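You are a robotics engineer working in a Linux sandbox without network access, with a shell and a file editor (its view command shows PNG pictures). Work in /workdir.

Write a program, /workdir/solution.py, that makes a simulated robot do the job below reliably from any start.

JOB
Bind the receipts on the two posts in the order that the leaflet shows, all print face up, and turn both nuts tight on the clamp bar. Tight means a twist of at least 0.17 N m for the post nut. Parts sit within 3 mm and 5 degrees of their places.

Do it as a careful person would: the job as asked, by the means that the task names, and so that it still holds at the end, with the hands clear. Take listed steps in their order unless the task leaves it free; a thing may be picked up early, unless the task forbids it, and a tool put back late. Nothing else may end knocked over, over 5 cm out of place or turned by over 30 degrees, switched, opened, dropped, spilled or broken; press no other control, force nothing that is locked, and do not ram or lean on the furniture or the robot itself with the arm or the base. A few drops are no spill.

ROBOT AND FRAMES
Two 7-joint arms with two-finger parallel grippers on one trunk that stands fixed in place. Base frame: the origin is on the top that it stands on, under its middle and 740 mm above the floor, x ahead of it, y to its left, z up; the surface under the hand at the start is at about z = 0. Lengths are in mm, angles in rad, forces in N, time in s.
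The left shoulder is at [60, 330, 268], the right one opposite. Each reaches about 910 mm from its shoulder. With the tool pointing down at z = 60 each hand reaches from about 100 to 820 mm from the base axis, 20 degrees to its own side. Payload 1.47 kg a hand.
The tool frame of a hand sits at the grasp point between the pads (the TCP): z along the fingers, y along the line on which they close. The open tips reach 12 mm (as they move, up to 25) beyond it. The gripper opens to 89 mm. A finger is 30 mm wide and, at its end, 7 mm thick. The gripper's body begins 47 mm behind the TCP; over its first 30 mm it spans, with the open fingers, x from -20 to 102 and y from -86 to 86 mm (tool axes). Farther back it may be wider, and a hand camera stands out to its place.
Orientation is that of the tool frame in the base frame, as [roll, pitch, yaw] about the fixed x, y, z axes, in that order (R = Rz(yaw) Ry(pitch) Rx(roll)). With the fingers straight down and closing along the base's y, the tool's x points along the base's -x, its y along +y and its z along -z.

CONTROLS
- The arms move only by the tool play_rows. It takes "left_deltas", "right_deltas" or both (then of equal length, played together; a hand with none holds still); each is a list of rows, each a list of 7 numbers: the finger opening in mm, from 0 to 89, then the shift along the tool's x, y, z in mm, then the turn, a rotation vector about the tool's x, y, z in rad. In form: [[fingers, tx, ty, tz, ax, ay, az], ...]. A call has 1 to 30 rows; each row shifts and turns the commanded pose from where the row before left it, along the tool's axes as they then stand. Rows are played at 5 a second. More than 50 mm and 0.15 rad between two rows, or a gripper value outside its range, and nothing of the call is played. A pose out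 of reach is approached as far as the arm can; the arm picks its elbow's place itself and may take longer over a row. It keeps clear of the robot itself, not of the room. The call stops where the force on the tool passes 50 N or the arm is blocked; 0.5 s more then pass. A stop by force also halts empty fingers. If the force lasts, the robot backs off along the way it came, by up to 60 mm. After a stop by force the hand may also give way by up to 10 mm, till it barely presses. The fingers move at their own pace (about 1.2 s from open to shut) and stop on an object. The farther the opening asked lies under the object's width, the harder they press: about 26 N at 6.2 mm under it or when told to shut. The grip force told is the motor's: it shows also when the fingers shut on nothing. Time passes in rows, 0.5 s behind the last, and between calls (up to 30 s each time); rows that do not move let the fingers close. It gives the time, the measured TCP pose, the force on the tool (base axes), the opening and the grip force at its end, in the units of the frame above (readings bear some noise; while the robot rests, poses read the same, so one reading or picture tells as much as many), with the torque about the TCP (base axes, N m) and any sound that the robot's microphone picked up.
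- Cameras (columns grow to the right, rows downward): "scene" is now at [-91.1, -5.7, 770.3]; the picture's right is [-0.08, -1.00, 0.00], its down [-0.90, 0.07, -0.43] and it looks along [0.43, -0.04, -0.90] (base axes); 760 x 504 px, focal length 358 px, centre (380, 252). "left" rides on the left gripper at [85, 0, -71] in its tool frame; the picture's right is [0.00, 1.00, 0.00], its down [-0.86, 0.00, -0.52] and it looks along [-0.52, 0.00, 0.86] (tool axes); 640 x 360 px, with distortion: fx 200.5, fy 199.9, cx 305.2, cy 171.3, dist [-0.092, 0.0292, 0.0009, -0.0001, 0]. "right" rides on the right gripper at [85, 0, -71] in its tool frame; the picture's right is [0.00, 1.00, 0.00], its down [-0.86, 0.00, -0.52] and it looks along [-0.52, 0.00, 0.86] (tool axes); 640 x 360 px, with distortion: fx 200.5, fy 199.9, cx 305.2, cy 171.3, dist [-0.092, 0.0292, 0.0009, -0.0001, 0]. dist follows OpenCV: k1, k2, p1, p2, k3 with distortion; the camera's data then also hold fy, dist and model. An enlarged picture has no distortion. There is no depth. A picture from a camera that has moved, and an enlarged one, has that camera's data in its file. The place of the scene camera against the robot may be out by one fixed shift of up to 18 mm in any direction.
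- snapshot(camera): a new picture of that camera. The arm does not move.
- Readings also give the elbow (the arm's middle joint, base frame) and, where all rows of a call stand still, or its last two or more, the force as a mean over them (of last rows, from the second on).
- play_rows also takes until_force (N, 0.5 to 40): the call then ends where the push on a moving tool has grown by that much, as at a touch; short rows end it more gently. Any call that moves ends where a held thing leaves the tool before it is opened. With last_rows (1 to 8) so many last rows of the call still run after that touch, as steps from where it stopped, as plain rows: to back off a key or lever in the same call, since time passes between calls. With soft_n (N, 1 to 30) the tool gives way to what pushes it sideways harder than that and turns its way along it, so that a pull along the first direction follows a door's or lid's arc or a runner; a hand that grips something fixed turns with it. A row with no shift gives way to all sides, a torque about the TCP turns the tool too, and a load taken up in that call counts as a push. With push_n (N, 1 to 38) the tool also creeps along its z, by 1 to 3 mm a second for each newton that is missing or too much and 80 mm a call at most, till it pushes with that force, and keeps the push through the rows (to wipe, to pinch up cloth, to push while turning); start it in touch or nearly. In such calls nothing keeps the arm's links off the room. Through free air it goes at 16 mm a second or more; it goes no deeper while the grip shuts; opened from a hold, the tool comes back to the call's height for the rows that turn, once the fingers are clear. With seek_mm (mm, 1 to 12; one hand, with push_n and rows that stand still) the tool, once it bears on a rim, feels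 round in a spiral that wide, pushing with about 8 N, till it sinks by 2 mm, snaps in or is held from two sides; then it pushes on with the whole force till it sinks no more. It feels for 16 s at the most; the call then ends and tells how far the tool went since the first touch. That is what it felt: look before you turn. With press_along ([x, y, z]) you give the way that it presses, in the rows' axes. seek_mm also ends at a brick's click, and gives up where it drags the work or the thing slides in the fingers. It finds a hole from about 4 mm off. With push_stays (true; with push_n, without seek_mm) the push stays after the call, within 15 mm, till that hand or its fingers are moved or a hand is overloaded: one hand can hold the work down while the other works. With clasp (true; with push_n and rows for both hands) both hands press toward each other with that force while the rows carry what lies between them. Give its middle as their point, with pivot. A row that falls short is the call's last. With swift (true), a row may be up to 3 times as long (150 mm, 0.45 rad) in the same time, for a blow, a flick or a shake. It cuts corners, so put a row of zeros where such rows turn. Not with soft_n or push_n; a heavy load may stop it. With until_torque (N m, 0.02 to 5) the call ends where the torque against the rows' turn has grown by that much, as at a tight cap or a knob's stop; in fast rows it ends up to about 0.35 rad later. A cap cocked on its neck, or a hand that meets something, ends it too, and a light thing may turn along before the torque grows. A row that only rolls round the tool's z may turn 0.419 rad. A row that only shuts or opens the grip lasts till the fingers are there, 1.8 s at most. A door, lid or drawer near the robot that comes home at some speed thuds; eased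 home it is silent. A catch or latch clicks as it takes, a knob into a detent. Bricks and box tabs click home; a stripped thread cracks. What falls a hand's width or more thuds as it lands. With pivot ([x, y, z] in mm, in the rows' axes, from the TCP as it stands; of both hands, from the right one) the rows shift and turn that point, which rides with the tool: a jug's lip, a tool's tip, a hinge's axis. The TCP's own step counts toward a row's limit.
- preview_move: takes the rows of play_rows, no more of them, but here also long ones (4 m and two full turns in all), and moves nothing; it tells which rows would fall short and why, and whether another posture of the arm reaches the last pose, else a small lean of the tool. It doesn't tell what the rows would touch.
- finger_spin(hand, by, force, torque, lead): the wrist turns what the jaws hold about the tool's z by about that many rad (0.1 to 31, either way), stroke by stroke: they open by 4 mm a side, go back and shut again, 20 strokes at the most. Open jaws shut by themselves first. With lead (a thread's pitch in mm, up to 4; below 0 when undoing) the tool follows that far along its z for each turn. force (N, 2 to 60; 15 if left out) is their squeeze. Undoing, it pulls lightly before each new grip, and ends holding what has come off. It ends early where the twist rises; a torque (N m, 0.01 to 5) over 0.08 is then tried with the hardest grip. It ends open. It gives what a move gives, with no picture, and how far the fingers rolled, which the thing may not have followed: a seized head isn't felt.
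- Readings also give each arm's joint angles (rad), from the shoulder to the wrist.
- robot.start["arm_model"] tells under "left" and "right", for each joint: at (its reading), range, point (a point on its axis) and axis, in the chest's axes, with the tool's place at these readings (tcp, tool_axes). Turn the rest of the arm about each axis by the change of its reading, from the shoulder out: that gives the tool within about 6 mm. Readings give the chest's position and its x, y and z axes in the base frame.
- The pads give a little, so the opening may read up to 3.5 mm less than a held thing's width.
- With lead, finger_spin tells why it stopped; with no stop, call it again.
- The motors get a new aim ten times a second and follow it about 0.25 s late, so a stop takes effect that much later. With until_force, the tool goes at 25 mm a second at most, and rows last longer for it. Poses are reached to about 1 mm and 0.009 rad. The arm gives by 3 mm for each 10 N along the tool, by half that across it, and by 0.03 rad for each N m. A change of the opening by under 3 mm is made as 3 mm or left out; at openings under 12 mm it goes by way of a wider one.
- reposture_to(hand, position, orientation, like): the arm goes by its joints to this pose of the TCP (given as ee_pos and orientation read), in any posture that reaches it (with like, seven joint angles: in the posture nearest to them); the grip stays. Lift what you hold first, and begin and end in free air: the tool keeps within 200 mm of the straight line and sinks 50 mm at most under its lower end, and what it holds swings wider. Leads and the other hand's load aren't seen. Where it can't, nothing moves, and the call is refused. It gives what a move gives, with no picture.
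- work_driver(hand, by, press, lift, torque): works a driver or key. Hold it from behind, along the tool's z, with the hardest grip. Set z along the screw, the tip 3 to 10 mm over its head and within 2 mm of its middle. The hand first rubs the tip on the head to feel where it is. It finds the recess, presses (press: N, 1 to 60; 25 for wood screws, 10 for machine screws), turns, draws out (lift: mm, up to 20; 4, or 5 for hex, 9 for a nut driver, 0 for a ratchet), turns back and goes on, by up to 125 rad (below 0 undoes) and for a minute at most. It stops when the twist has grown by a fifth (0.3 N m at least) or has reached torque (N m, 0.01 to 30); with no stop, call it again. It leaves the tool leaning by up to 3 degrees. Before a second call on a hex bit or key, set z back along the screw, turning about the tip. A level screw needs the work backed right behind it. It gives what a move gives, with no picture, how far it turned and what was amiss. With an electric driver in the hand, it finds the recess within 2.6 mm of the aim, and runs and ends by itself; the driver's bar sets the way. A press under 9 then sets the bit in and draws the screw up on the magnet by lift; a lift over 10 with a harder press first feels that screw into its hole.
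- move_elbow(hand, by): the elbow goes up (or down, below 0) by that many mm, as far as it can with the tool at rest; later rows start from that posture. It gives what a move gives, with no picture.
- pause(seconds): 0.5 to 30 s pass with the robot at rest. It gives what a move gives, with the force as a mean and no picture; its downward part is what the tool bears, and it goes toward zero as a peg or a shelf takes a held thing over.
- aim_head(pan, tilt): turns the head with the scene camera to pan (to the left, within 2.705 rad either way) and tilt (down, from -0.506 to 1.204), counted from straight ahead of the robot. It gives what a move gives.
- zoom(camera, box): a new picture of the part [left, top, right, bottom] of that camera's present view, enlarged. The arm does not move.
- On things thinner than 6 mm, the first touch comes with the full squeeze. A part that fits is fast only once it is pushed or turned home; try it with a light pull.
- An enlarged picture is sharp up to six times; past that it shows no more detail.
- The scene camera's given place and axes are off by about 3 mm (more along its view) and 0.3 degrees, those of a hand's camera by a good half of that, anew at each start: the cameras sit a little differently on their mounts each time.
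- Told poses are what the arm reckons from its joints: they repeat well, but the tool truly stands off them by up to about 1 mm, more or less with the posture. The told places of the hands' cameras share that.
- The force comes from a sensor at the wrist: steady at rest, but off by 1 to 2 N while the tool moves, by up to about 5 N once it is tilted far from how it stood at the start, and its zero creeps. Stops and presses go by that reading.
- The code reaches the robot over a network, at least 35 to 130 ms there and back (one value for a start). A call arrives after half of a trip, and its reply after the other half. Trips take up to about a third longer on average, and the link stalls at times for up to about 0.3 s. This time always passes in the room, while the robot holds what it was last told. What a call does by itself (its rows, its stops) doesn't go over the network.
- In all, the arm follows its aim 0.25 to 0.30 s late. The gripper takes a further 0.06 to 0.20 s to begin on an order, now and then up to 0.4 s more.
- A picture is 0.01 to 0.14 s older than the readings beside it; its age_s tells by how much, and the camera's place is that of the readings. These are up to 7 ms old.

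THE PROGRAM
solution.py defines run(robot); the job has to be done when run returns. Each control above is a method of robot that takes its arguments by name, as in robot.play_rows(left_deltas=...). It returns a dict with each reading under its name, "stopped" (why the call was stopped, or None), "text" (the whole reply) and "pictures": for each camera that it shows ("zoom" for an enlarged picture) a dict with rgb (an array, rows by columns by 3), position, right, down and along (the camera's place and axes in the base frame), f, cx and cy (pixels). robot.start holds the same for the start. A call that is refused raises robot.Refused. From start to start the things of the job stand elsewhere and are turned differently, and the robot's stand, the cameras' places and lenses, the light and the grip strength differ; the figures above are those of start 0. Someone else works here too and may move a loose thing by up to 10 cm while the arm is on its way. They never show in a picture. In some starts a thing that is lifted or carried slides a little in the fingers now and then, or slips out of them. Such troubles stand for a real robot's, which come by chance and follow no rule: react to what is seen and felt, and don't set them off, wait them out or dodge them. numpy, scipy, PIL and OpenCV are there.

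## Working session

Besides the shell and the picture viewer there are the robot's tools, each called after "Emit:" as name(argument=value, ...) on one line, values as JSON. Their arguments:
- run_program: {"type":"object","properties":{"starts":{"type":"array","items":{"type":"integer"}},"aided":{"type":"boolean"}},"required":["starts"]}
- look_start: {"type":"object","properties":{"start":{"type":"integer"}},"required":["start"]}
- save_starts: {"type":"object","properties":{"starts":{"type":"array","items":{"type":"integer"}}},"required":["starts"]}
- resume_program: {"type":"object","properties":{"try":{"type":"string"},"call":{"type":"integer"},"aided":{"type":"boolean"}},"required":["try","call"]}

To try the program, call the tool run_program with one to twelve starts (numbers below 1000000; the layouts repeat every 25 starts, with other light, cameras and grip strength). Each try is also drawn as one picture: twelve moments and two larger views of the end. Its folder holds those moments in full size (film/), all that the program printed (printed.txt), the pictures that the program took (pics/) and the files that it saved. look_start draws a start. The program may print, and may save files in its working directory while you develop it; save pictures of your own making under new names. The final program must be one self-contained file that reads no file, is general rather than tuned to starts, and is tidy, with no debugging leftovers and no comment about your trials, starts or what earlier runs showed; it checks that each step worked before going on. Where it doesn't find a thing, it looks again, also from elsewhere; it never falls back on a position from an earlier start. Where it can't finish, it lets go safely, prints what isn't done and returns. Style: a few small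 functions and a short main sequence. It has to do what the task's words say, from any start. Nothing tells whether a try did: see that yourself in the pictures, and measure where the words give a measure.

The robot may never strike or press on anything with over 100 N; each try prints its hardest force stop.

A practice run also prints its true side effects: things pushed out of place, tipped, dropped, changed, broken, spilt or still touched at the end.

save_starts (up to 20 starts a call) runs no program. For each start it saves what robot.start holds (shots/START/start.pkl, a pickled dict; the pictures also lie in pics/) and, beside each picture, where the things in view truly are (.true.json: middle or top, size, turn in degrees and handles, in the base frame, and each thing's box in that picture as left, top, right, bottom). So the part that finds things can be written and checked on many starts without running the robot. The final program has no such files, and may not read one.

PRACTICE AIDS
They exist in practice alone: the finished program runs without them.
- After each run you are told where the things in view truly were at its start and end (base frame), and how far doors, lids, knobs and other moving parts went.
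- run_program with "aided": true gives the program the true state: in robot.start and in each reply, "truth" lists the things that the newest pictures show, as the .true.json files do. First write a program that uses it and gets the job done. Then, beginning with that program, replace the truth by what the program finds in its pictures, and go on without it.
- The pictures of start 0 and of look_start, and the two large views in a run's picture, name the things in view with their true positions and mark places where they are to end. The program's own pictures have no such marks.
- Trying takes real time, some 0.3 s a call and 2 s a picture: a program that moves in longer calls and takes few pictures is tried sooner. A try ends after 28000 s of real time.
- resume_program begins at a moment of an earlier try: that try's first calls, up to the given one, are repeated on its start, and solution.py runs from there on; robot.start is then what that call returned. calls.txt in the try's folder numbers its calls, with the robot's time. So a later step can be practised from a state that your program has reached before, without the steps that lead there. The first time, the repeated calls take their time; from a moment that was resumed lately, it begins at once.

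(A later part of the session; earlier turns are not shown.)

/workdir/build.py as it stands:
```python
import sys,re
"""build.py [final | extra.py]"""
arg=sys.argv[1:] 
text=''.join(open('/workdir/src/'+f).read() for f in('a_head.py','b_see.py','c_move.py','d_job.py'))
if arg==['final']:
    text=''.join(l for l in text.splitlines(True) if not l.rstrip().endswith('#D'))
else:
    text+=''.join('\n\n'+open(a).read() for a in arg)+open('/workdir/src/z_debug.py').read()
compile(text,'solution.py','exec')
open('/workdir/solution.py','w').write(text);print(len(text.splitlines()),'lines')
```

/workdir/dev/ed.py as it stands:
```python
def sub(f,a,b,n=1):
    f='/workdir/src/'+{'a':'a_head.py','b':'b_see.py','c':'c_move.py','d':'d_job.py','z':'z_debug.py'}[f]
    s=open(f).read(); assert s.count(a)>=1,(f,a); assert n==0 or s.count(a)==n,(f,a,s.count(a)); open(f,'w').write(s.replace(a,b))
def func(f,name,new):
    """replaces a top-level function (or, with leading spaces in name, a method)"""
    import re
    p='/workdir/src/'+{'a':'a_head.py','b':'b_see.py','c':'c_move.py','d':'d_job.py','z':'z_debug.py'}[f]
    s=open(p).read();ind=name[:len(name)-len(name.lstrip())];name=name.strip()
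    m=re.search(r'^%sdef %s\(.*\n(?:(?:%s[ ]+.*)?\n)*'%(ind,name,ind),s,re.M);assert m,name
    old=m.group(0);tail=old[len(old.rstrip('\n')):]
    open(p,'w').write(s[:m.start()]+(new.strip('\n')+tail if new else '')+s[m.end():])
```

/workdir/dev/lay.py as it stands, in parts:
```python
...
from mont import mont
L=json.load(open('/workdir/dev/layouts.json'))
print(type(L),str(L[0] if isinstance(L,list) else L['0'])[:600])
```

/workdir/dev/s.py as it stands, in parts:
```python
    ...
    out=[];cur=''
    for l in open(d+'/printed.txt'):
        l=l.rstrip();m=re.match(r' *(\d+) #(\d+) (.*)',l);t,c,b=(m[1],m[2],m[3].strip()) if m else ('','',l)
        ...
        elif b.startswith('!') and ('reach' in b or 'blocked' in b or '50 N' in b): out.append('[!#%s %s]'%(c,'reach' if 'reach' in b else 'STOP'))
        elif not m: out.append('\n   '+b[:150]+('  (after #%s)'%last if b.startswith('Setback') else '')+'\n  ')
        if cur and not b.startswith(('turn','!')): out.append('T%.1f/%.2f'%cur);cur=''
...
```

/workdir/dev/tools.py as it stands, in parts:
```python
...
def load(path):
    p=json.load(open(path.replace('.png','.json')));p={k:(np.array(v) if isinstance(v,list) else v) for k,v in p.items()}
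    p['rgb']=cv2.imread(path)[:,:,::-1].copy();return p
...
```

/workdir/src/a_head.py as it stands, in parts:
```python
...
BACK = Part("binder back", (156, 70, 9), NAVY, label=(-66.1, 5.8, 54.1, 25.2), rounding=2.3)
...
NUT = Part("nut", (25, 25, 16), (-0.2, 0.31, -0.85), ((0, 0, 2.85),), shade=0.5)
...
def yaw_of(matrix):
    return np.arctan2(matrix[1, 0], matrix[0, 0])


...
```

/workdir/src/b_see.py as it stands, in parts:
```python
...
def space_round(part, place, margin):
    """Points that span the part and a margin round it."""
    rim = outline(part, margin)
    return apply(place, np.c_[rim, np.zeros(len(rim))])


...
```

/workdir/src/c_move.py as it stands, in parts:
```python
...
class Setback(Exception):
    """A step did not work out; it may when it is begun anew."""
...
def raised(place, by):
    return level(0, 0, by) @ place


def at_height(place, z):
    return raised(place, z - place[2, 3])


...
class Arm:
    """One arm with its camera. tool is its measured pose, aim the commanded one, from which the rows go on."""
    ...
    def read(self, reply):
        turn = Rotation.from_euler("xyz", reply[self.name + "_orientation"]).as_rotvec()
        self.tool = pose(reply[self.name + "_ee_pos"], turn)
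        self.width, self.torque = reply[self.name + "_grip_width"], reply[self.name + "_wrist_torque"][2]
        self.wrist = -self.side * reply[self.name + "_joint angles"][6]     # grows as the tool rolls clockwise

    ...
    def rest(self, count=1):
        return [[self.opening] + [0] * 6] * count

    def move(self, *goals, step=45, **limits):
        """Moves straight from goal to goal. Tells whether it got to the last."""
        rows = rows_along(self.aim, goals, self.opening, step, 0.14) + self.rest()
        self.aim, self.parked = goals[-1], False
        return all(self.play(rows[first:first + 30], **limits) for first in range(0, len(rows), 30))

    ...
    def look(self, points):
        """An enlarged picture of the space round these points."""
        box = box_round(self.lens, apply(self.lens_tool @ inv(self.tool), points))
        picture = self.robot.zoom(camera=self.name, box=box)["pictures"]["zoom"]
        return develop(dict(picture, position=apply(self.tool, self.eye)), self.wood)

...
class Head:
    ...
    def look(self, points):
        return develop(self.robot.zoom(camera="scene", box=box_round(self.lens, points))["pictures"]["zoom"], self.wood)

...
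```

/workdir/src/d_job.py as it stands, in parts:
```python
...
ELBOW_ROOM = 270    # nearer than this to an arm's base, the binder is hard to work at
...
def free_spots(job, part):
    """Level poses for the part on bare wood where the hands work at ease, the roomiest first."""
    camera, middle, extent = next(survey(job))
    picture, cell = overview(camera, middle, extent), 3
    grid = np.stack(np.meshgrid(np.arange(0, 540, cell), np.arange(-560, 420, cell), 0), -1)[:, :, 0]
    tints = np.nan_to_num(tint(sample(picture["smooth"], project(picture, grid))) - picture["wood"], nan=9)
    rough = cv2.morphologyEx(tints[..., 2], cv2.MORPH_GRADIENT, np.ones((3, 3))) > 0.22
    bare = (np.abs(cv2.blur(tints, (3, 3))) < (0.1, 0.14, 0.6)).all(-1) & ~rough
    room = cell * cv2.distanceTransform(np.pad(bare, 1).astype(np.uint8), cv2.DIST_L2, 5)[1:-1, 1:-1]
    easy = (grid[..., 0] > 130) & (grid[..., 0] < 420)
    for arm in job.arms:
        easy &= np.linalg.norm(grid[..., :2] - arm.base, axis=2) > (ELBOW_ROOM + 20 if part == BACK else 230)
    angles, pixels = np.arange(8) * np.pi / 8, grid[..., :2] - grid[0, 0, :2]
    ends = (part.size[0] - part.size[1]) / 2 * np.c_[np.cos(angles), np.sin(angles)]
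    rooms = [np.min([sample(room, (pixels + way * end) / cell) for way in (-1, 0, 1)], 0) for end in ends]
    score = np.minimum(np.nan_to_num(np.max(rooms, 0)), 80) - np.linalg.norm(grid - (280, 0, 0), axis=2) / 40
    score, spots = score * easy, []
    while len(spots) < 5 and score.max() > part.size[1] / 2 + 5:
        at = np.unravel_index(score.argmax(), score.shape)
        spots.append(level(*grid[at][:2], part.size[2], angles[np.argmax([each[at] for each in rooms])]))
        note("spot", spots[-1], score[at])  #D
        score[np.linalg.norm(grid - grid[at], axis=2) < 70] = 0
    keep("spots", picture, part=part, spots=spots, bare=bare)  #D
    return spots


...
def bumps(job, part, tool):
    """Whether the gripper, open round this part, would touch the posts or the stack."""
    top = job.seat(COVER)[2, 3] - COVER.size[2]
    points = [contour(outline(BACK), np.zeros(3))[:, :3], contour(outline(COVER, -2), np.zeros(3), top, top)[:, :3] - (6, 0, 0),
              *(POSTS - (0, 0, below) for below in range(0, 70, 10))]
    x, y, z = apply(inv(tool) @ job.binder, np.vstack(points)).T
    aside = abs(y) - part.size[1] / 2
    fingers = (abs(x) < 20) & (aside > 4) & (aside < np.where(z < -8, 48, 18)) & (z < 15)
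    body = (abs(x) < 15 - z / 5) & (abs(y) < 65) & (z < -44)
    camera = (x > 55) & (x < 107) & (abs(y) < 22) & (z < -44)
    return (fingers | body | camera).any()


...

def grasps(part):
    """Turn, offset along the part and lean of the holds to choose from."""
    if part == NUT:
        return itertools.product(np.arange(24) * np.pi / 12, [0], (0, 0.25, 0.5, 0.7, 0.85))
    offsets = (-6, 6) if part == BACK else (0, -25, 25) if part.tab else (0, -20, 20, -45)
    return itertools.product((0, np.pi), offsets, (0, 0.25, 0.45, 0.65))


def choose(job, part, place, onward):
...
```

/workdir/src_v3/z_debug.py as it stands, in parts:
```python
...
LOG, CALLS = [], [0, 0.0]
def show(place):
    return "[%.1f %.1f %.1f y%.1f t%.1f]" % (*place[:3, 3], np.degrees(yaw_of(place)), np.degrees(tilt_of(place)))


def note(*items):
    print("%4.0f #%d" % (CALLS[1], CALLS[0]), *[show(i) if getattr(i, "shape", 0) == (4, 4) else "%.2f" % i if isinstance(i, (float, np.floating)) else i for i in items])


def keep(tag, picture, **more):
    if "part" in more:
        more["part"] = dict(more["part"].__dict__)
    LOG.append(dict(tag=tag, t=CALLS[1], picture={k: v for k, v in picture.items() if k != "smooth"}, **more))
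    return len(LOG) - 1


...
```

Emit:
run_program(starts=[0,3,7,12,21])

```text
start 0: the program crashed; ended at 50 s after 139 calls; force stops 0; side effects: none; picture: runs/036_start0/film.png
truly, at the start (base frame, mm): binder back middle [305.0, -68.0, 44.0], turned 91.0 degrees; receipt wad middle [306.0, 291.0, 6.0], turned -82.0 degrees; tab divider middle [309.0, -259.0, 13.0], turned -88.0 degrees; receipt wad middle [133.0, 201.0, 6.0], turned -93.0 degrees; tab divider middle [479.0, -254.0, 13.0], turned -88.0 degrees; receipt wad middle [443.0, 196.0, 6.0], turned -85.0 degrees; tab divider middle [224.0, -261.0, 13.0], turned -88.0 degrees; receipt wad middle [140.0, -77.0, 6.0], turned -158.0 degrees; tab divider middle [394.0, -256.0, 13.0], turned -88.0 degrees; binder cover middle [449.0, -15.0, 11.0], turned -107.0 degrees; clamp bar middle [377.0, 24.0, 5.0], turned -91.0 degrees; post nut middle [40.0, -223.0, 8.0], turned 110.0 degrees; post nut middle [308.0, 115.0, 8.0], turned 137.0 degrees; divider rest middle [352.0, -250.0, 6.0], turned -88.0 degrees; leaflet middle [632.0, -50.0, 133.0], turned -92.0 degrees; cover rest middle [475.0, -40.0, 6.0], turned -90.0 degrees
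truly, at the end (base frame, mm): binder back middle [305.0, -68.0, 44.0], turned 91.0 degrees; receipt wad middle [306.0, 291.0, 6.0], turned -82.0 degrees; tab divider middle [309.0, -259.0, 13.0], turned -88.0 degrees; receipt wad middle [133.0, 201.0, 6.0], turned -93.0 degrees; tab divider middle [479.0, -254.0, 13.0], turned -88.0 degrees; receipt wad middle [443.0, 196.0, 6.0], turned -85.0 degrees; tab divider middle [224.0, -261.0, 13.0], turned -88.0 degrees; receipt wad middle [140.0, -77.0, 6.0], turned -158.0 degrees; tab divider middle [394.0, -256.0, 13.0], turned -88.0 degrees; binder cover middle [449.0, -15.0, 11.0], turned -107.0 degrees; clamp bar middle [377.0, 24.0, 5.0], turned -91.0 degrees; post nut middle [35.0, -231.0, 8.0], turned 72.0 degrees; post nut middle [308.0, 115.0, 8.0], turned 137.0 degrees; ribbon cassette middle [230.0, 480.0, 16.0], turned -90.0 degrees; thumb nut middle [230.0, 395.0, 8.0], turned -90.0 degrees; print head middle [305.0, 455.0, 6.0], turned -90.0 degrees
.2 11.8 y0.2 t0.0]'] print 0.010 5
  15 #13 examine nut ['0.99 [314.8 104.8 16.0 y0.4 t0.0]', '0.99 [314.8 104.8 16.0 y0.4 t0.0]'] print 0.023 6
  15 #14 examine nut ['0.39 [37.4 -38.9 16.0 y0.0 t0.0]', '0.39 [37.5 -38.9 15.5 y0.0 t0.0]'] False 7
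  15 #15 examine nut ['0.44 [95.0 -24.5 17.2 y-0.1 t0.0]', '0.42 [95.3 -24.4 16.0 y-0.1 t0.0]'] False 8
  15 #15 nuts [49.9 -227.0 16.0 y0.5 t0.0] [314.8 104.8 16.0 y0.4 t0.0]
no hand reaches the nut
  15 #39 spot [201.0 46.0 16.0 y0.0 t0.0] 77.71
  15 #39 spot [246.0 160.0 16.0 y0.0 t0.0] 65.50
  15 #39 spot [273.0 55.0 16.0 y0.0 t0.0] 49.01
  15 #39 spot [405.0 307.0 16.0 y0.0 t0.0] 48.71
  15 #39 spot [369.0 160.0 16.0 y0.0 t0.0] 48.21
  15 #130 choose right [4.19 0.   0.7 ] 6.22
  39 #133 examine nut ['0.94 [39.8 -223.2 16.0 y-0.1 t0.0]', '0.93 [40.0 -222.9 17.1 y0.5 t0.0]'] print 0.013 10
  48 #137 take nut [47.9 -209.2 34.0 y-120.1 t40.1] short -1.33 [ 0.06  0.28 -0.52] width 23.20
  48 #138   ! right [52.9 -200.1 46.4 y-119.8 t40.2] w 12.80 F [-0.1, 0.0, -0.1] stopped in row 3 (right hand): the held thing left the tool; the commanded pose is now the []
end: robot time 50, calls 139, cpu 9
Traceback (most recent call last):
  File "solution.py", line 1243, in run
    arm, hold = pick(job, NUT, ways_to(job, NUT, seat))
                ~~~~^^^^^^^^^^^^^^^^^^^^^^^^^^^^^^^^^^^
  File "solution.py", line 826, in pick
    found = grasp_at(job, part, place, onward)
  File "solution.py", line 808, in grasp_at
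    arm, grasp = choose(job, part, place, onward)
                 ~~~~~~^^^^^^^^^^^^^^^^^^^^^^^^^^
  File "solution.py", line 778, in choose
    raise OutOfReach("no hand reaches the " + part.name)
<run_path>.OutOfReach: no hand reaches the nut

During handling of the above exception, another exception occurred:

Traceback (most recent call last):
  File "solution.py", line 1310, in run
    plain_run(Spy(robot))
    ~~~~~~~~~^^^^^^^^^^^^
  File "solution.py", line 1247, in run
    ONE.append(set_aside(job, NUT))
               ~~~~~~~~~^^^^^^^^^^
  File "solution.py", line 861, in set_aside
    arm, hold = pick(job, part, paths)
                ~~~~^^^^^^^^^^^^^^^^^^
  File "solution.py", line 835, in pick
    raise Setback("the %s slipped out" % part.name)
<run_path>.Setback: the nut slipped out

start 3: the program crashed; ended at 645 s after 537 calls; force stops 0; side effects: none; picture: runs/036_start3/film.png
truly, at the start (base frame, mm): binder back middle [69.0, -188.0, 44.0], turned 94.0 degrees; receipt wad middle [373.0, 245.0, 6.0], turned -61.0 degrees; tab divider middle [279.0, -286.0, 13.0], turned -77.0 degrees; receipt wad middle [78.0, 177.0, 6.0], turned -106.0 degrees; tab divider middle [444.0, -247.0, 13.0], turned -77.0 degrees; receipt wad middle [477.0, 160.0, 6.0], turned -89.0 degrees; tab divider middle [196.0, -305.0, 13.0], turned -77.0 degrees; receipt wad middle [272.0, 105.0, 6.0], turned -158.0 degrees; tab divider middle [362.0, -266.0, 13.0], turned -77.0 degrees; binder cover middle [275.0, -328.0, 15.0], turned 165.0 degrees; clamp bar middle [350.0, 2.0, 5.0], turned 4.0 degrees; post nut middle [262.0, -45.0, 8.0], turned 35.0 degrees; post nut middle [224.0, -127.0, 8.0], turned -94.0 degrees; leaflet middle [631.0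, -23.0, 133.0], turned -89.0 degrees; cover rest middle [475.0, -40.0, 6.0], turned -90.0 degrees; divider rest middle [319.0, -269.0, 6.0], turned -77.0 degrees
truly, at the end (base frame, mm): binder back middle [69.0, -188.0, 44.0], turned 94.0 degrees; receipt wad middle [373.0, 245.0, 6.0], turned -61.0 degrees; tab divider middle [279.0, -286.0, 13.0], turned -77.0 degrees; receipt wad middle [78.0, 177.0, 6.0], turned -106.0 degrees; tab divider middle [444.0, -247.0, 13.0], turned -77.0 degrees; receipt wad middle [477.0, 160.0, 6.0], turned -89.0 degrees; tab divider middle [196.0, -305.0, 13.0], turned -77.0 degrees; receipt wad middle [272.0, 105.0, 6.0], turned -158.0 degrees; tab divider middle [362.0, -266.0, 13.0], turned -77.0 degrees; binder cover middle [275.0, -328.0, 15.0], turned 165.0 degrees; clamp bar middle [350.0, 2.0, 5.0], turned 4.0 degrees; post nut middle [262.0, -45.0, 8.0], turned 35.0 degrees; post nut middle [224.0, -127.0, 8.0], turned -94.0 degrees; ribbon cassette middle [230.0, 480.0, 16.0], turned -90.0 degrees; print head middle [305.0, 455.0, 6.0], turned -90.0 degrees; printer body middle [330.0, 620.0, 34.0], turned -90.0 degrees
.90
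 578 #491 choose right [3.14 6.   0.45] 42.58
 583 #493 examine binder back ['0.96 [69.9 -188.3 10.0 y94.0 t0.2]', '0.96 [69.9 -188.2 10.0 y94.0 t0.4]'] print 0.173 59
 590 #495   ! right [69.1 -176.5 47.5 y-86.1 t25.6] w 79.90 F [0.1, -0.9, 1.8] stopped in row 2 (right hand): the force on the tool changed by as much as was asked; the  []
 590 #495 take binder back [69.7 -186.1 26.4 y-86.0 t25.9] short 26.62 [  0.59  -0.06 -23.2 ] width 79.90
 598 #509 choose right [ 3.14 -6.    0.25] 42.80
 604 #511 examine binder back ['0.90 [69.6 -187.6 10.0 y94.0 t0.2]', '0.90 [69.6 -187.6 10.1 y94.0 t0.2]'] print 0.175 60
 610 #513   ! right [68.8 -172.4 44.7 y-85.8 t14.2] w 79.90 F [0.1, -1.0, 1.7] stopped in row 2 (right hand): the force on the tool changed by as much as was asked; the  []
 610 #513 take binder back [68.9 -177.0 24.9 y-86.0 t14.5] short 23.69 [  0.53  -0.28 -20.27] width 79.90
 619 #528 choose left [ 3.14 -6.    0.45] 43.81
 624 #530 examine binder back ['0.96 [68.1 -187.9 8.7 y93.9 t0.2]', '0.96 [68.1 -187.9 8.7 y93.9 t0.2]'] print 0.183 61
 632 #532   ! left [65.7 -166.2 42.1 y-86.0 t26.1] w 79.90 F [-0.6, 1.0, 1.3] stopped in row 2 (left hand): the force on the tool changed by as much as was asked; the c []
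 632 #532 take binder back [67.1 -173.8 25.0 y-86.1 t25.9] short 22.11 [  0.59   0.85 -18.69] width 79.90
Setback: the binder back could not be gripped
end: robot time 645, calls 537, cpu 39
Traceback (most recent call last):
  File "solution.py", line 1310, in run
    plain_run(Spy(robot))
    ~~~~~~~~~^^^^^^^^^^^^
  File "solution.py", line 1229, in run
    insist(job, make_room)
    ~~~~~~^^^^^^^^^^^^^^^^
  File "solution.py", line 1200, in insist
    raise trouble
  File "solution.py", line 1195, in insist
    return step(job, *arguments)
  File "solution.py", line 871, in make_room
    job.binder = set_aside(job, BACK)
                 ~~~~~~~~~^^^^^^^^^^^
  File "solution.py", line 861, in set_aside
    arm, hold = pick(job, part, paths)
                ~~~~^^^^^^^^^^^^^^^^^^
  File "solution.py", line 826, in pick
    found = grasp_at(job, part, place, onward)
  File "solution.py", line 820, in grasp_at
    raise Setback("the %s could not be gripped" % part.name)
<run_path>.Setback: the binder back could not be gripped

start 7: the program ran to its end; ended at 63 s after 62 calls; force stops 0; side effects: none; picture: runs/036_start7/film.png
truly, at the start (base frame, mm): binder back middle [241.0, -26.0, 44.0], turned 76.0 degrees; receipt wad middle [342.0, 160.0, 6.0], turned -88.0 degrees; tab divider middle [255.0, -270.0, 13.0], turned -86.0 degrees; receipt wad middle [114.0, 186.0, 6.0], turned 17.0 degrees; tab divider middle [424.0, -257.0, 13.0], turned -86.0 degrees; receipt wad middle [427.0, 160.0, 6.0], turned -89.0 degrees; tab divider middle [170.0, -277.0, 13.0], turned -86.0 degrees; receipt wad middle [256.0, 201.0, 6.0], turned -79.0 degrees; tab divider middle [340.0, -264.0, 13.0], turned -86.0 degrees; binder cover middle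 [387.0, 194.0, 14.0], turned 109.0 degrees; clamp bar middle [327.0, -58.0, 5.0], turned -97.0 degrees; post nut middle [-21.0, -98.0, 8.0], turned -76.0 degrees; post nut middle [419.0, -148.0, 8.0], turned 36.0 degrees; index tab carton middle [548.0, 250.0, 20.0], turned -86.0 degrees; rubber band carton middle [482.0, 290.0, 13.0], turned -93.0 degrees; label carton middle [632.0, 245.0, 55.0], turned -92.0 degrees
truly, at the end (base frame, mm): binder back middle [241.0, -26.0, 44.0], turned 76.0 degrees; receipt wad middle [342.0, 160.0, 6.0], turned -88.0 degrees; tab divider middle [255.0, -270.0, 13.0], turned -86.0 degrees; receipt wad middle [114.0, 186.0, 6.0], turned 17.0 degrees; tab divider middle [424.0, -257.0, 13.0], turned -86.0 degrees; receipt wad middle [427.0, 160.0, 6.0], turned -89.0 degrees; tab divider middle [170.0, -277.0, 13.0], turned -86.0 degrees; receipt wad middle [256.0, 201.0, 6.0], turned -79.0 degrees; tab divider middle [340.0, -264.0, 13.0], turned -86.0 degrees; binder cover middle [387.0, 194.0, 14.0], turned 109.0 degrees; clamp bar middle [327.0, -58.0, 5.0], turned -97.0 degrees; post nut middle [-22.0, -98.0, 8.0], turned -77.0 degrees; post nut middle [419.0, -148.0, 8.0], turned 36.0 degrees; print head middle [255.0, 455.0, 6.0], turned -90.0 degrees; printer body middle [280.0, 620.0, 34.0], turned -90.0 degrees; roll hood middle [365.0, 440.0, 25.0], turned -90.0 degrees
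   1 #3 calibrate right 1.00 [ 80.71   2.45 -65.7 ] 0
   1 #4 calibrate left 0.99 [ 84.35   0.88 -70.37] 1
  15 #9 survey binder back 2
  15 #10 examine binder back ['0.93 [248.0 -22.0 4.7 y76.4 t0.1]', '0.92 [248.0 -22.0 4.7 y76.4 t0.2]'] print 0.220 3
  15 #10 binder [248.0 -22.0 9.0 y76.4 t0.0]
  15 #10 binder [248.0 -22.0 9.0 y76.4 t0.0]
  15 #11 survey nut 4
  15 #12 examine nut ['0.91 [423.9 -142.0 14.8 y0.0 t0.0]', '0.91 [423.9 -142.0 14.8 y0.1 t0.0]'] print 0.055 5
  15 #13 examine nut ['0.97 [-14.9 -94.7 18.1 y-0.1 t0.0]', '0.94 [-14.8 -94.7 18.0 y-0.1 t0.0]'] print 0.010 6
  15 #14 examine nut ['0.19 [383.9 474.2 14.5 y0.1 t0.0]', '0.14 [374.9 444.9 16.0 y-0.0 t0.0]'] False 7
  15 #15 examine nut ['0.03 [327.9 -684.6 16.0 y0.0 t0.0]', '0.01 [327.5 -684.8 16.7 y-0.0 t0.0]'] False 8
  15 #15 nuts [423.1 -141.8 16.0 y0.3 t0.0] [-14.9 -94.7 16.0 y-0.1 t0.0]
  15 #39 choose right [5.24 0.   0.  ] 0.98
  26 #41 examine nut ['0.94 [-21.8 -99.4 16.5 y-0.1 t0.0]', '0.94 [-21.8 -99.4 16.5 y-0.1 t0.0]'] print 0.030 9
  36 #45 take nut [-21.9 -99.2 30.2 y-60.5 t0.0] short -1.22 [ 0.15 -0.3   1.12] width 24.00
  44 #54 at view right [300.0 -139.7 150.0 y61.4 t0.0]
end: robot time 63, calls 62, cpu 3

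start 12: the program ran to its end; ended at 135 s after 211 calls; force stops 0; side effects: none; picture: runs/036_start12/film.png
truly, at the start (base frame, mm): binder back middle [317.0, -342.0, 44.0], turned -85.0 degrees; receipt wad middle [390.0, -122.0, 6.0], turned -92.0 degrees; tab divider middle [169.0, -552.0, 13.0], turned -111.0 degrees; receipt wad middle [111.0, -149.0, 6.0], turned 86.0 degrees; tab divider middle [328.0, -613.0, 13.0], turned -111.0 degrees; receipt wad middle [473.0, -134.0, 6.0], turned 88.0 degrees; tab divider middle [90.0, -521.0, 13.0], turned -111.0 degrees; receipt wad middle [231.0, -105.0, 6.0], turned -61.0 degrees; tab divider middle [248.0, -582.0, 13.0], turned -111.0 degrees; binder cover middle [161.0, -476.0, 15.0], turned -26.0 degrees; clamp bar middle [401.0, -309.0, 5.0], turned -88.0 degrees; post nut middle [155.0, -330.0, 8.0], turned 178.0 degrees; post nut middle [225.0, -309.0, 8.0], turned 95.0 degrees; divider rest middle [212.0, -561.0, 6.0], turned -111.0 degrees; rubber band carton middle [532.0, -10.0, 13.0], turned -93.0 degrees; thumb nut middle [230.0, 35.0, 8.0], turned -90.0 degrees
truly, at the end (base frame, mm): binder back middle [344.0, 12.0, 44.0], turned 0.0 degrees; receipt wad middle [390.0, -122.0, 6.0], turned -92.0 degrees; tab divider middle [169.0, -552.0, 13.0], turned -111.0 degrees; receipt wad middle [111.0, -149.0, 6.0], turned 86.0 degrees; tab divider middle [328.0, -613.0, 13.0], turned -111.0 degrees; receipt wad middle [473.0, -134.0, 6.0], turned 88.0 degrees; tab divider middle [90.0, -521.0, 13.0], turned -111.0 degrees; receipt wad middle [231.0, -105.0, 6.0], turned -61.0 degrees; tab divider middle [248.0, -582.0, 13.0], turned -111.0 degrees; binder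 cover middle [161.0, -476.0, 15.0], turned -26.0 degrees; clamp bar middle [401.0, -309.0, 5.0], turned -88.0 degrees; post nut middle [285.0, -245.0, 8.0], turned -180.0 degrees; post nut middle [225.0, -309.0, 8.0], turned 95.0 degrees; platen roller middle [239.0, 490.0, 19.0], turned -90.0 degrees; divider rest middle [212.0, -561.0, 6.0], turned -111.0 degrees; roller rest middle [240.0, 490.0, 11.0], turned -90.0 degrees
.3 336.4 16.0 y-0.0 t0.0]'] False 18
  53 #48 survey nut 19
  53 #49 examine nut ['1.00 [207.7 -311.4 15.3 y0.0 t0.0]', '1.00 [207.7 -311.3 15.4 y0.0 t0.0]'] print 0.013 20
  53 #50 examine nut ['0.22 [430.1 515.1 17.8 y-0.1 t0.0]', '0.21 [431.4 516.4 16.0 y-0.1 t0.0]'] False 21
  53 #51 examine nut ['0.11 [413.5 477.3 16.0 y-0.0 t0.0]', '0.09 [413.6 477.4 15.8 y-0.0 t0.0]'] False 22
  53 #52 examine nut ['0.20 [271.3 336.4 16.0 y-0.0 t0.0]', '0.20 [271.2 336.3 16.2 y-0.0 t0.0]'] False 23
  58 #54 survey nut 24
  58 #55 examine nut ['0.97 [224.5 -309.4 16.0 y-0.4 t0.0]', '0.97 [225.0 -309.8 16.8 y-0.0 t0.0]'] print 0.021 25
  58 #56 examine nut ['0.96 [153.6 -329.9 16.0 y-0.7 t0.0]', '0.96 [153.6 -329.9 16.0 y-0.7 t0.0]'] print 0.036 26
  58 #57 examine nut ['0.00 [-88.0 -76.0 16.0 y0.0 t0.0]', '0.00 [-88.0 -76.0 16.0 y0.0 t0.0]'] False 27
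  58 #58 examine nut ['0.00 [-88.0 -754.0 16.0 y0.0 t0.0]', '0.00 [-88.0 -754.0 16.0 y0.0 t0.0]'] False 28
  62 #60 survey nut 29
  62 #61 examine nut ['0.96 [152.7 -331.4 16.0 y-1.1 t0.0]', '0.96 [152.7 -331.4 16.0 y-1.1 t0.0]'] print 0.030 30
  62 #62 examine nut ['0.97 [225.6 -309.0 19.0 y-0.1 t0.0]', '0.97 [225.6 -309.0 19.0 y-0.1 t0.0]'] print 0.016 31
  62 #63 examine nut ['0.00 [-90.0 200.0 16.0 y0.0 t0.0]', '0.00 [-90.0 200.0 16.0 y0.0 t0.0]'] False 32
  62 #64 examine nut ['0.00 [-88.0 -436.0 16.0 y0.0 t0.0]', '0.00 [-88.0 -436.0 16.0 y0.0 t0.0]'] False 33
  62 #64 nuts [207.5 -311.1 16.0 y0.2 t0.0] [207.5 -311.1 16.0 y0.2 t0.0] [153.6 -329.9 16.0 y-0.7 t0.0] [224.5 -309.4 16.0 y-0.4 t0.0] [152.7 -331.4 16.0 y-1.1 t0.0] [223.8 -310.2 16.0 y-1.1 t0.0]
no hand reaches the nut
  66 #91 spot [285.0 -245.0 16.0 y0.0 t0.0] 72.45
  66 #91 spot [312.0 -425.0 16.0 y0.0 t0.0] 69.34
  66 #91 spot [372.0 -464.0 16.0 y0.0 t0.0] 68.17
  66 #91 spot [132.0 73.0 16.0 y0.0 t0.0] 64.24
  66 #91 spot [300.0 -314.0 16.0 y0.0 t0.0] 64.13
  66 #167 choose right [2.88 0.   0.7 ] 6.24
  81 #169 examine nut ['1.00 [155.0 -329.8 17.1 y-1.1 t0.0]', '1.00 [155.0 -329.8 17.1 y-1.1 t0.0]'] print 0.054 35
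  90 #173 take nut [170.2 -334.3 34.0 y163.2 t40.1] short -0.86 [ 0.11  0.27 -0.21] width 23.20
 102 #188 choose right [0.26 0.   0.  ] 1.31
 107 #190 examine nut ['0.84 [284.7 -244.9 17.7 y-0.0 t0.0]', '0.84 [284.7 -244.9 17.7 y-0.0 t0.0]'] print 0.018 36
 116 #194 take nut [284.0 -245.1 30.2 y14.3 t0.0] short -1.35 [ 0.09 -0.46  0.45] width 24.40
 122 #203 at view right [371.9 -50.0 150.0 y60.0 t0.0]
end: robot time 135, calls 211, cpu 13

start 21: the program crashed; ended at 673 s after 671 calls; force stops 0; side effects: none; picture: runs/036_start21/film.png
truly, at the start (base frame, mm): binder back middle [216.0, -320.0, 44.0], turned -68.0 degrees; receipt wad middle [344.0, -84.0, 6.0], turned -84.0 degrees; tab divider middle [169.0, -539.0, 13.0], turned -87.0 degrees; receipt wad middle [66.0, -198.0, 6.0], turned -178.0 degrees; tab divider middle [339.0, -531.0, 13.0], turned -87.0 degrees; receipt wad middle [434.0, -105.0, 6.0], turned -94.0 degrees; tab divider middle [84.0, -543.0, 13.0], turned -87.0 degrees; receipt wad middle [201.0, -54.0, 6.0], turned -74.0 degrees; tab divider middle [254.0, -535.0, 13.0], turned -87.0 degrees; binder cover middle [272.0, -569.0, 15.0], turned 155.0 degrees; clamp bar middle [326.0, -313.0, 5.0], turned -94.0 degrees; post nut middle [377.0, -385.0, 8.0], turned -38.0 degrees; post nut middle [254.0, -162.0, 8.0], turned 175.0 degrees; label carton middle [632.0, -5.0, 55.0], turned -92.0 degrees; index tab carton middle [548.0, 0.0, 20.0], turned -86.0 degrees; rubber band carton middle [482.0, 40.0, 13.0], turned -93.0 degrees
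truly, at the end (base frame, mm): binder back middle [216.0, -320.0, 44.0], turned -68.0 degrees; receipt wad middle [344.0, -84.0, 6.0], turned -84.0 degrees; tab divider middle [169.0, -539.0, 13.0], turned -87.0 degrees; receipt wad middle [66.0, -198.0, 6.0], turned -178.0 degrees; tab divider middle [339.0, -531.0, 13.0], turned -87.0 degrees; receipt wad middle [434.0, -105.0, 6.0], turned -94.0 degrees; tab divider middle [84.0, -543.0, 13.0], turned -87.0 degrees; receipt wad middle [201.0, -54.0, 6.0], turned -74.0 degrees; tab divider middle [254.0, -535.0, 13.0], turned -87.0 degrees; binder cover middle [272.0, -569.0, 15.0], turned 155.0 degrees; clamp bar middle [326.0, -313.0, 5.0], turned -94.0 degrees; post nut middle [377.0, -385.0, 8.0], turned -38.0 degrees; post nut middle [254.0, -162.0, 8.0], turned 175.0 degrees; platen roller middle [190.0, 540.0, 19.0], turned -90.0 degrees; divider rest middle [211.0, -530.0, 6.0], turned -87.0 degrees; roller rest middle [190.0, 540.0, 11.0], turned -90.0 degrees
 choose right [3.14 6.   0.65] 37.68
 621 #616 examine binder back ['0.96 [215.8 -320.9 9.9 y-67.5 t0.1]', '0.96 [215.8 -320.9 9.9 y-67.5 t0.1]'] print 0.162 85
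 627 #618   ! right [222.7 -336.1 42.7 y112.6 t37.4] w 79.90 F [0.3, 0.3, 1.9] stopped in row 2 (right hand): the force on the tool changed by as much as was asked; the  []
 627 #618 take binder back [217.9 -325.7 26.8 y112.4 t37.2] short 22.97 [  0.5    0.5  -19.55] width 79.90
 634 #638 choose right [ 3.14 -6.    0.65] 38.40
 639 #640 examine binder back ['0.94 [215.7 -320.5 9.8 y-67.5 t0.2]', '0.94 [215.7 -320.5 9.8 y-67.5 t0.2]'] print 0.163 86
 645 #642   ! right [224.9 -343.1 37.2 y112.3 t37.3] w 79.90 F [-0.1, 0.2, 1.9] stopped in row 2 (right hand): the force on the tool changed by as much as was asked; the  []
 645 #642 take binder back [222.3 -336.5 26.8 y112.4 t37.1] short 16.00 [  0.66  -0.17 -12.58] width 79.90
 653 #662 choose right [3.14 6.   0.25] 38.55
 658 #664 examine binder back ['0.99 [215.7 -320.4 9.7 y-67.5 t0.1]', '0.99 [215.7 -320.4 9.7 y-67.5 t0.1]'] print 0.165 87
 664 #666   ! right [217.5 -323.3 46.4 y112.6 t14.1] w 79.90 F [-0.5, 1.1, 0.4] stopped in row 2 (right hand): the force on the tool changed by as much as was asked; the  []
 664 #666 take binder back [215.2 -319.1 24.5 y112.5 t14.3] short 25.83 [  0.78   0.52 -22.41] width 79.90
Setback: the binder back could not be gripped
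end: robot time 673, calls 671, cpu 117
Traceback (most recent call last):
  File "solution.py", line 1310, in run
    plain_run(Spy(robot))
    ~~~~~~~~~^^^^^^^^^^^^
  File "solution.py", line 1229, in run
    insist(job, make_room)
    ~~~~~~^^^^^^^^^^^^^^^^
  File "solution.py", line 1200, in insist
    raise trouble
  File "solution.py", line 1195, in insist
    return step(job, *arguments)
  File "solution.py", line 871, in make_room
    job.binder = set_aside(job, BACK)
                 ~~~~~~~~~^^^^^^^^^^^
  File "solution.py", line 861, in set_aside
    arm, hold = pick(job, part, paths)
                ~~~~^^^^^^^^^^^^^^^^^^
  File "solution.py", line 826, in pick
    found = grasp_at(job, part, place, onward)
  File "solution.py", line 820, in grasp_at
    raise Setback("the %s could not be gripped" % part.name)
<run_path>.Setback: the binder back could not be gripped
```

```bash
cd /workdir; for s in 3 21; do echo == $s; grep -E "spot|choose|take|Setback" runs/036_start$s/printed.txt | head -16 | cut -c1-150; done; echo; grep -E "spot|choose|take|binder \[" runs/036_start12/printed.txt | head -12 | cut -c1-150
```

```text
== 3
  15 #11 spot [162.0 -32.0 9.0 y90.0 t0.0] 59.72
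  15 #11 spot [333.0 -107.0 9.0 y45.0 t0.0] 58.49
  15 #11 spot [156.0 40.0 9.0 y112.5 t0.0] 50.23
  15 #20 choose right [3.14 6.   0.45] 24.56
  29 #24 take binder back [70.2 -186.1 26.2 y-86.1 t25.9] short 26.85 [  0.23  -0.02 -23.43] width 79.90
  38 #32 choose right [ 3.14 -6.    0.25] 23.00
  49 #36 take binder back [69.7 -177.0 24.4 y-86.1 t14.5] short 24.33 [  0.13   0.19 -20.91] width 79.90
  58 #47 choose right [ 3.14 -6.    0.25] 25.20
  70 #51 take binder back [69.5 -177.1 24.7 y-86.1 t14.5] short 24.19 [  0.09   0.27 -20.77] width 79.90
  78 #62 choose left [ 3.14 -6.    0.45] 25.81
  92 #66 take binder back [67.6 -173.7 25.4 y-86.2 t25.9] short 21.61 [ -0.02  -0.57 -18.18] width 79.90
  95 #71 choose left [ 3.14 -6.    0.65] 6.70
 104 #75 take binder back [67.3 -171.0 26.4 y-86.2 t37.3] short 16.60 [  0.11   0.49 -13.18] width 79.90
Setback: the binder back could not be gripped
 115 #83 spot [162.0 -32.0 9.0 y90.0 t0.0] 59.72
 115 #83 spot [333.0 -107.0 9.0 y45.0 t0.0] 57.74
== 21
  15 #12 spot [324.0 52.0 9.0 y0.0 t0.0] 71.09
  15 #12 spot [252.0 46.0 9.0 y112.5 t0.0] 44.92
  15 #23 choose right [3.14 6.   0.45] 24.47
  29 #27 take binder back [216.5 -322.8 26.0 y112.5 t25.8] short 26.50 [  0.37  -0.41 -23.08] width 79.90
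  37 #39 choose right [ 3.14 -6.    0.45] 25.19
  47 #43 take binder back [220.8 -333.7 26.0 y112.4 t25.7] short 21.27 [ -0.51  -0.12 -17.85] width 79.90
  55 #55 choose right [ 3.14 -6.    0.25] 25.40
  65 #59 take binder back [219.5 -330.6 24.6 y112.4 t14.3] short 23.83 [  0.42  -0.34 -20.4 ] width 79.90
  73 #71 choose right [3.14 6.   0.65] 26.08
  84 #75 take binder back [217.6 -326.0 26.7 y112.4 t37.2] short 23.01 [  0.36   0.55 -19.59] width 79.90
  92 #87 choose right [ 3.14 -6.    0.65] 26.80
 102 #91 take binder back [222.4 -336.9 26.7 y112.4 t37.2] short 15.86 [  0.42   0.04 -12.44] width 79.90
Setback: the binder back could not be gripped
 111 #100 spot [324.0 52.0 9.0 y0.0 t0.0] 71.09
 111 #100 spot [252.0 49.0 9.0 y112.5 t0.0] 45.75
 111 #111 choose right [3.14 6.   0.25] 26.82

  15 #11 binder [302.4 -347.5 9.0 y-84.7 t0.0]
  15 #12 spot [342.0 13.0 9.0 y0.0 t0.0] 65.21
  15 #12 spot [141.0 40.0 9.0 y90.0 t0.0] 53.77
  15 #12 spot [294.0 -38.0 9.0 y90.0 t0.0] 47.71
  15 #12 spot [411.0 -485.0 9.0 y0.0 t0.0] 46.41
  15 #16 choose right [ 0 -6  0] 1.02
  31 #22 take binder back [314.7 -336.0 20.8 y-84.6 t0.2] short -1.26 [ 0.01  0.3  -0.02] width 70.00
  48 #35 binder [342.0 13.0 9.0 y0.0 t0.0]
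  66 #91 spot [285.0 -245.0 16.0 y0.0 t0.0] 72.45
  66 #91 spot [312.0 -425.0 16.0 y0.0 t0.0] 69.34
  66 #91 spot [372.0 -464.0 16.0 y0.0 t0.0] 68.17
  66 #91 spot [132.0 73.0 16.0 y0.0 t0.0] 64.24
```

```bash
cd /workdir/dev && cat > e3.py <<'E'
from ed import *
sub('d',"body = (abs(x) < 15 - z / 5) &","body = (abs(x) < 24 - z / 7) &")
func('d','grasps','''
def grasps(part):
    """Turn, offset along the part and lean of the holds to choose from."""
    if part == NUT:
        return [(turn, 8 * (lean > 0), lean) for turn in np.arange(24) * np.pi / 12 for lean in (0, 0.25, 0.5, 0.7, 0.85)]
    offsets = (-6, 6, -25, -35, -50) if part == BACK else (0, -25, 25) if part.tab else (0, -20, 20, -45)
    return itertools.product((0, np.pi), offsets, (0, 0.25, 0.45, 0.65))
''')
sub('d',"    easy = (grid[..., 0] > 130) & (grid[..., 0] < 420)\n","    nearest, elbow_room = (190, ELBOW_ROOM + 20) if part == BACK else (130, 230)\n    easy = (grid[..., 0] > nearest) & (grid[..., 0] < 420)\n")
sub('d',"> (ELBOW_ROOM + 20 if part == BACK else 230)","> elbow_room")
E
python e3.py && cd .. && cat > dev/drop.py <<'E'
DROPS = dict(on=False, armed=None, count={}, rng=None, chance=0.5, parts=None)
DROP_BINDERS = [(351, -122), (307, -63), (304, -145), (290, -52), (323, -72), (295, 33)]
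plain_play, plain_line_up, plain_measure, plain_sink, plain_room, plain_recover, plain_bind = Arm.play, line_up, measure_posts, Arm.sink, make_room, recover, bind


def make_room(job):
    DROPS["on"] = DROPS.get("all") or any(np.hypot(*(job.binder[:2, 3] - b)) < 24 for b in DROP_BINDERS) and abs(abs(yaw_of(job.binder)) - 1.57) < 0.25 and yaw_of(job.binder) < 0 or np.hypot(*(job.binder[:2, 3] - (295, 33))) < 22
    DROPS["rng"] = np.random.default_rng(int(job.head.lens["rgb"].sum()) % 100000)
    note("drops", DROPS["on"])
    plain_room(job)


def line_up(job, arm, part, seat, hold, attempt):
    rng = DROPS["rng"]
    DROPS["mode"] = None
    if DROPS["on"] and DROPS["count"].get(part.name, 0) < 2 and rng.random() < DROPS["chance"]:
        DROPS["mode"] = rng.choice(["transit", "over", "over", "tips"])
        DROPS["count"][part.name] = DROPS["count"].get(part.name, 0) + 1
        if DROPS["mode"] == "transit":
            DROPS["armed"] = rng.random()
    return plain_line_up(job, arm, part, seat, hold, attempt)


def measure_posts(job, arm, blocks):
    seen = plain_measure(job, arm, blocks)
    if seen and DROPS.get("mode") == "over" and job.held:
        DROPS["armed"] = DROPS["rng"].uniform(0.3, 1)
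    return seen


def sink(self, goal):
    if DROPS.get("mode") == "tips":
        self.move(raised(at_height(goal, self.aim[2, 3]), -DROPS["rng"].uniform(0, 10)))
        DROPS["armed"] = 0.5
    return plain_sink(self, goal)


def play(self, rows, **limits):
    if DROPS["armed"] is None:
        return plain_play(self, rows, **limits)
    at = int(DROPS["armed"] * len(rows))
    mode, DROPS["armed"], DROPS["mode"] = DROPS["mode"], None, None
    wide = self.width + 8
    rows = [list(r) for r in rows[:at + 3]] + self.rest(3)
    for r in rows[at:]:
        r[0] = wide
    plain_play(self, rows[:30])
    plain_play(self, self.rest())
    self.aim = self.tool
    print("DROP", mode, show(self.tool), "#%d" % CALLS[0])
    return False


def recover(job):
    plain_recover(job)
    if DROPS["on"] and job.binder is not None:
        keep("state", job.head.look(space_round(BACK, raised(job.binder, 30), 110)), binder=job.binder, count=len(job.stack))


def bind(job, part, seat):
    if DROPS["on"] and part == NUT and DROPS["parts"] is None:
        raise Setback("enough")
    plain_bind(job, part, seat)
    print("bound", part.name)


Arm.play, Arm.sink = play, sink
E
python - <<'E'
s=open('/workdir/dev/drop.py').read()
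s=s.replace('raise Setback("enough")','raise SystemExit("enough")')
open('/workdir/dev/drop.py','w').write(s)
import json,numpy as np
L=json.load(open('/workdir/dev/layouts.json'))
B=[(351, -122), (307, -63), (304, -145), (290, -52), (323, -72), (295, 33)]
for i in (0,3,12,21,14,18,1,4,5,9,15,22):
    n,p,y=L[i][0];print(i,p,y,min(np.hypot(p[0]-b[0],p[1]-b[1]) for b in B).round())
E
sed -i 's/^        DROPS\["mode"\] = rng.choice/        DROPS["mode"] = rng.choice/' dev/drop.py; python build.py dev/drop.py
```

```text
0 [305.0, -68.0, 44.0] 91.0 5.0
3 [69.0, -188.0, 44.0] 94.0 239.0
12 [317.0, -342.0, 44.0] -85.0 197.0
21 [216.0, -320.0, 44.0] -68.0 196.0
14 [234.0, -293.0, 44.0] 168.0 164.0
18 [325.0, -52.0, 44.0] 138.0 20.0
1 [351.0, -122.0, 44.0] -85.0 0.0
4 [307.0, -63.0, 44.0] -93.0 0.0
5 [304.0, -145.0, 44.0] -90.0 0.0
9 [290.0, -52.0, 44.0] -91.0 0.0
15 [323.0, -72.0, 44.0] -88.0 0.0
22 [295.0, 33.0, 44.0] 101.0 0.0
1351 lines
```

```bash
cd /workdir && sed -i 's/raise SystemExit("enough")/raise Enough()/' dev/drop.py && cat >> dev/drop.py <<'E'


class Enough(Exception):
    pass


whole_run = run


def run(robot):
    try:
        whole_run(robot)
    except Enough:
        pass
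E
cat >> src/z_debug.py <<'E'
E
python - <<'E'
s=open('/workdir/src/z_debug.py').read()
s=s.replace('''def note(*items):
    print(''','''OUT = open("notes.txt", "w", buffering=1)
plain_print = print


def print(*items):
    plain_print(*items, file=OUT)
    if not str(items[0])[:5].strip().isdigit() and items[0] != "bound":
        plain_print(*items)


def note(*items):
    print(''')
open('/workdir/src/z_debug.py','w').write(s)
s=open('/workdir/dev/s.py').read()
s=s.replace("open(d+'/printed.txt')","open(d+'/notes.txt')").replace("elif not m: out","elif not m and not b.startswith('bound'): out")
open('/workdir/dev/s.py','w').write(s)
E
grep -n '"%4.0f #%d"' src/z_debug.py; sed -i 's/if not str(items\[0\])\[:5\].strip().isdigit()/if not str(items[0]).split()[0].isdigit()/' src/z_debug.py; python build.py dev/drop.py
```

```text
23:    print("%4.0f #%d" % (CALLS[1], CALLS[0]), *[show(i) if getattr(i, "shape", 0) == (4, 4) else "%.2f" % i if isinstance(i, (float, np.floating)) else i for i in items])
1375 lines
```

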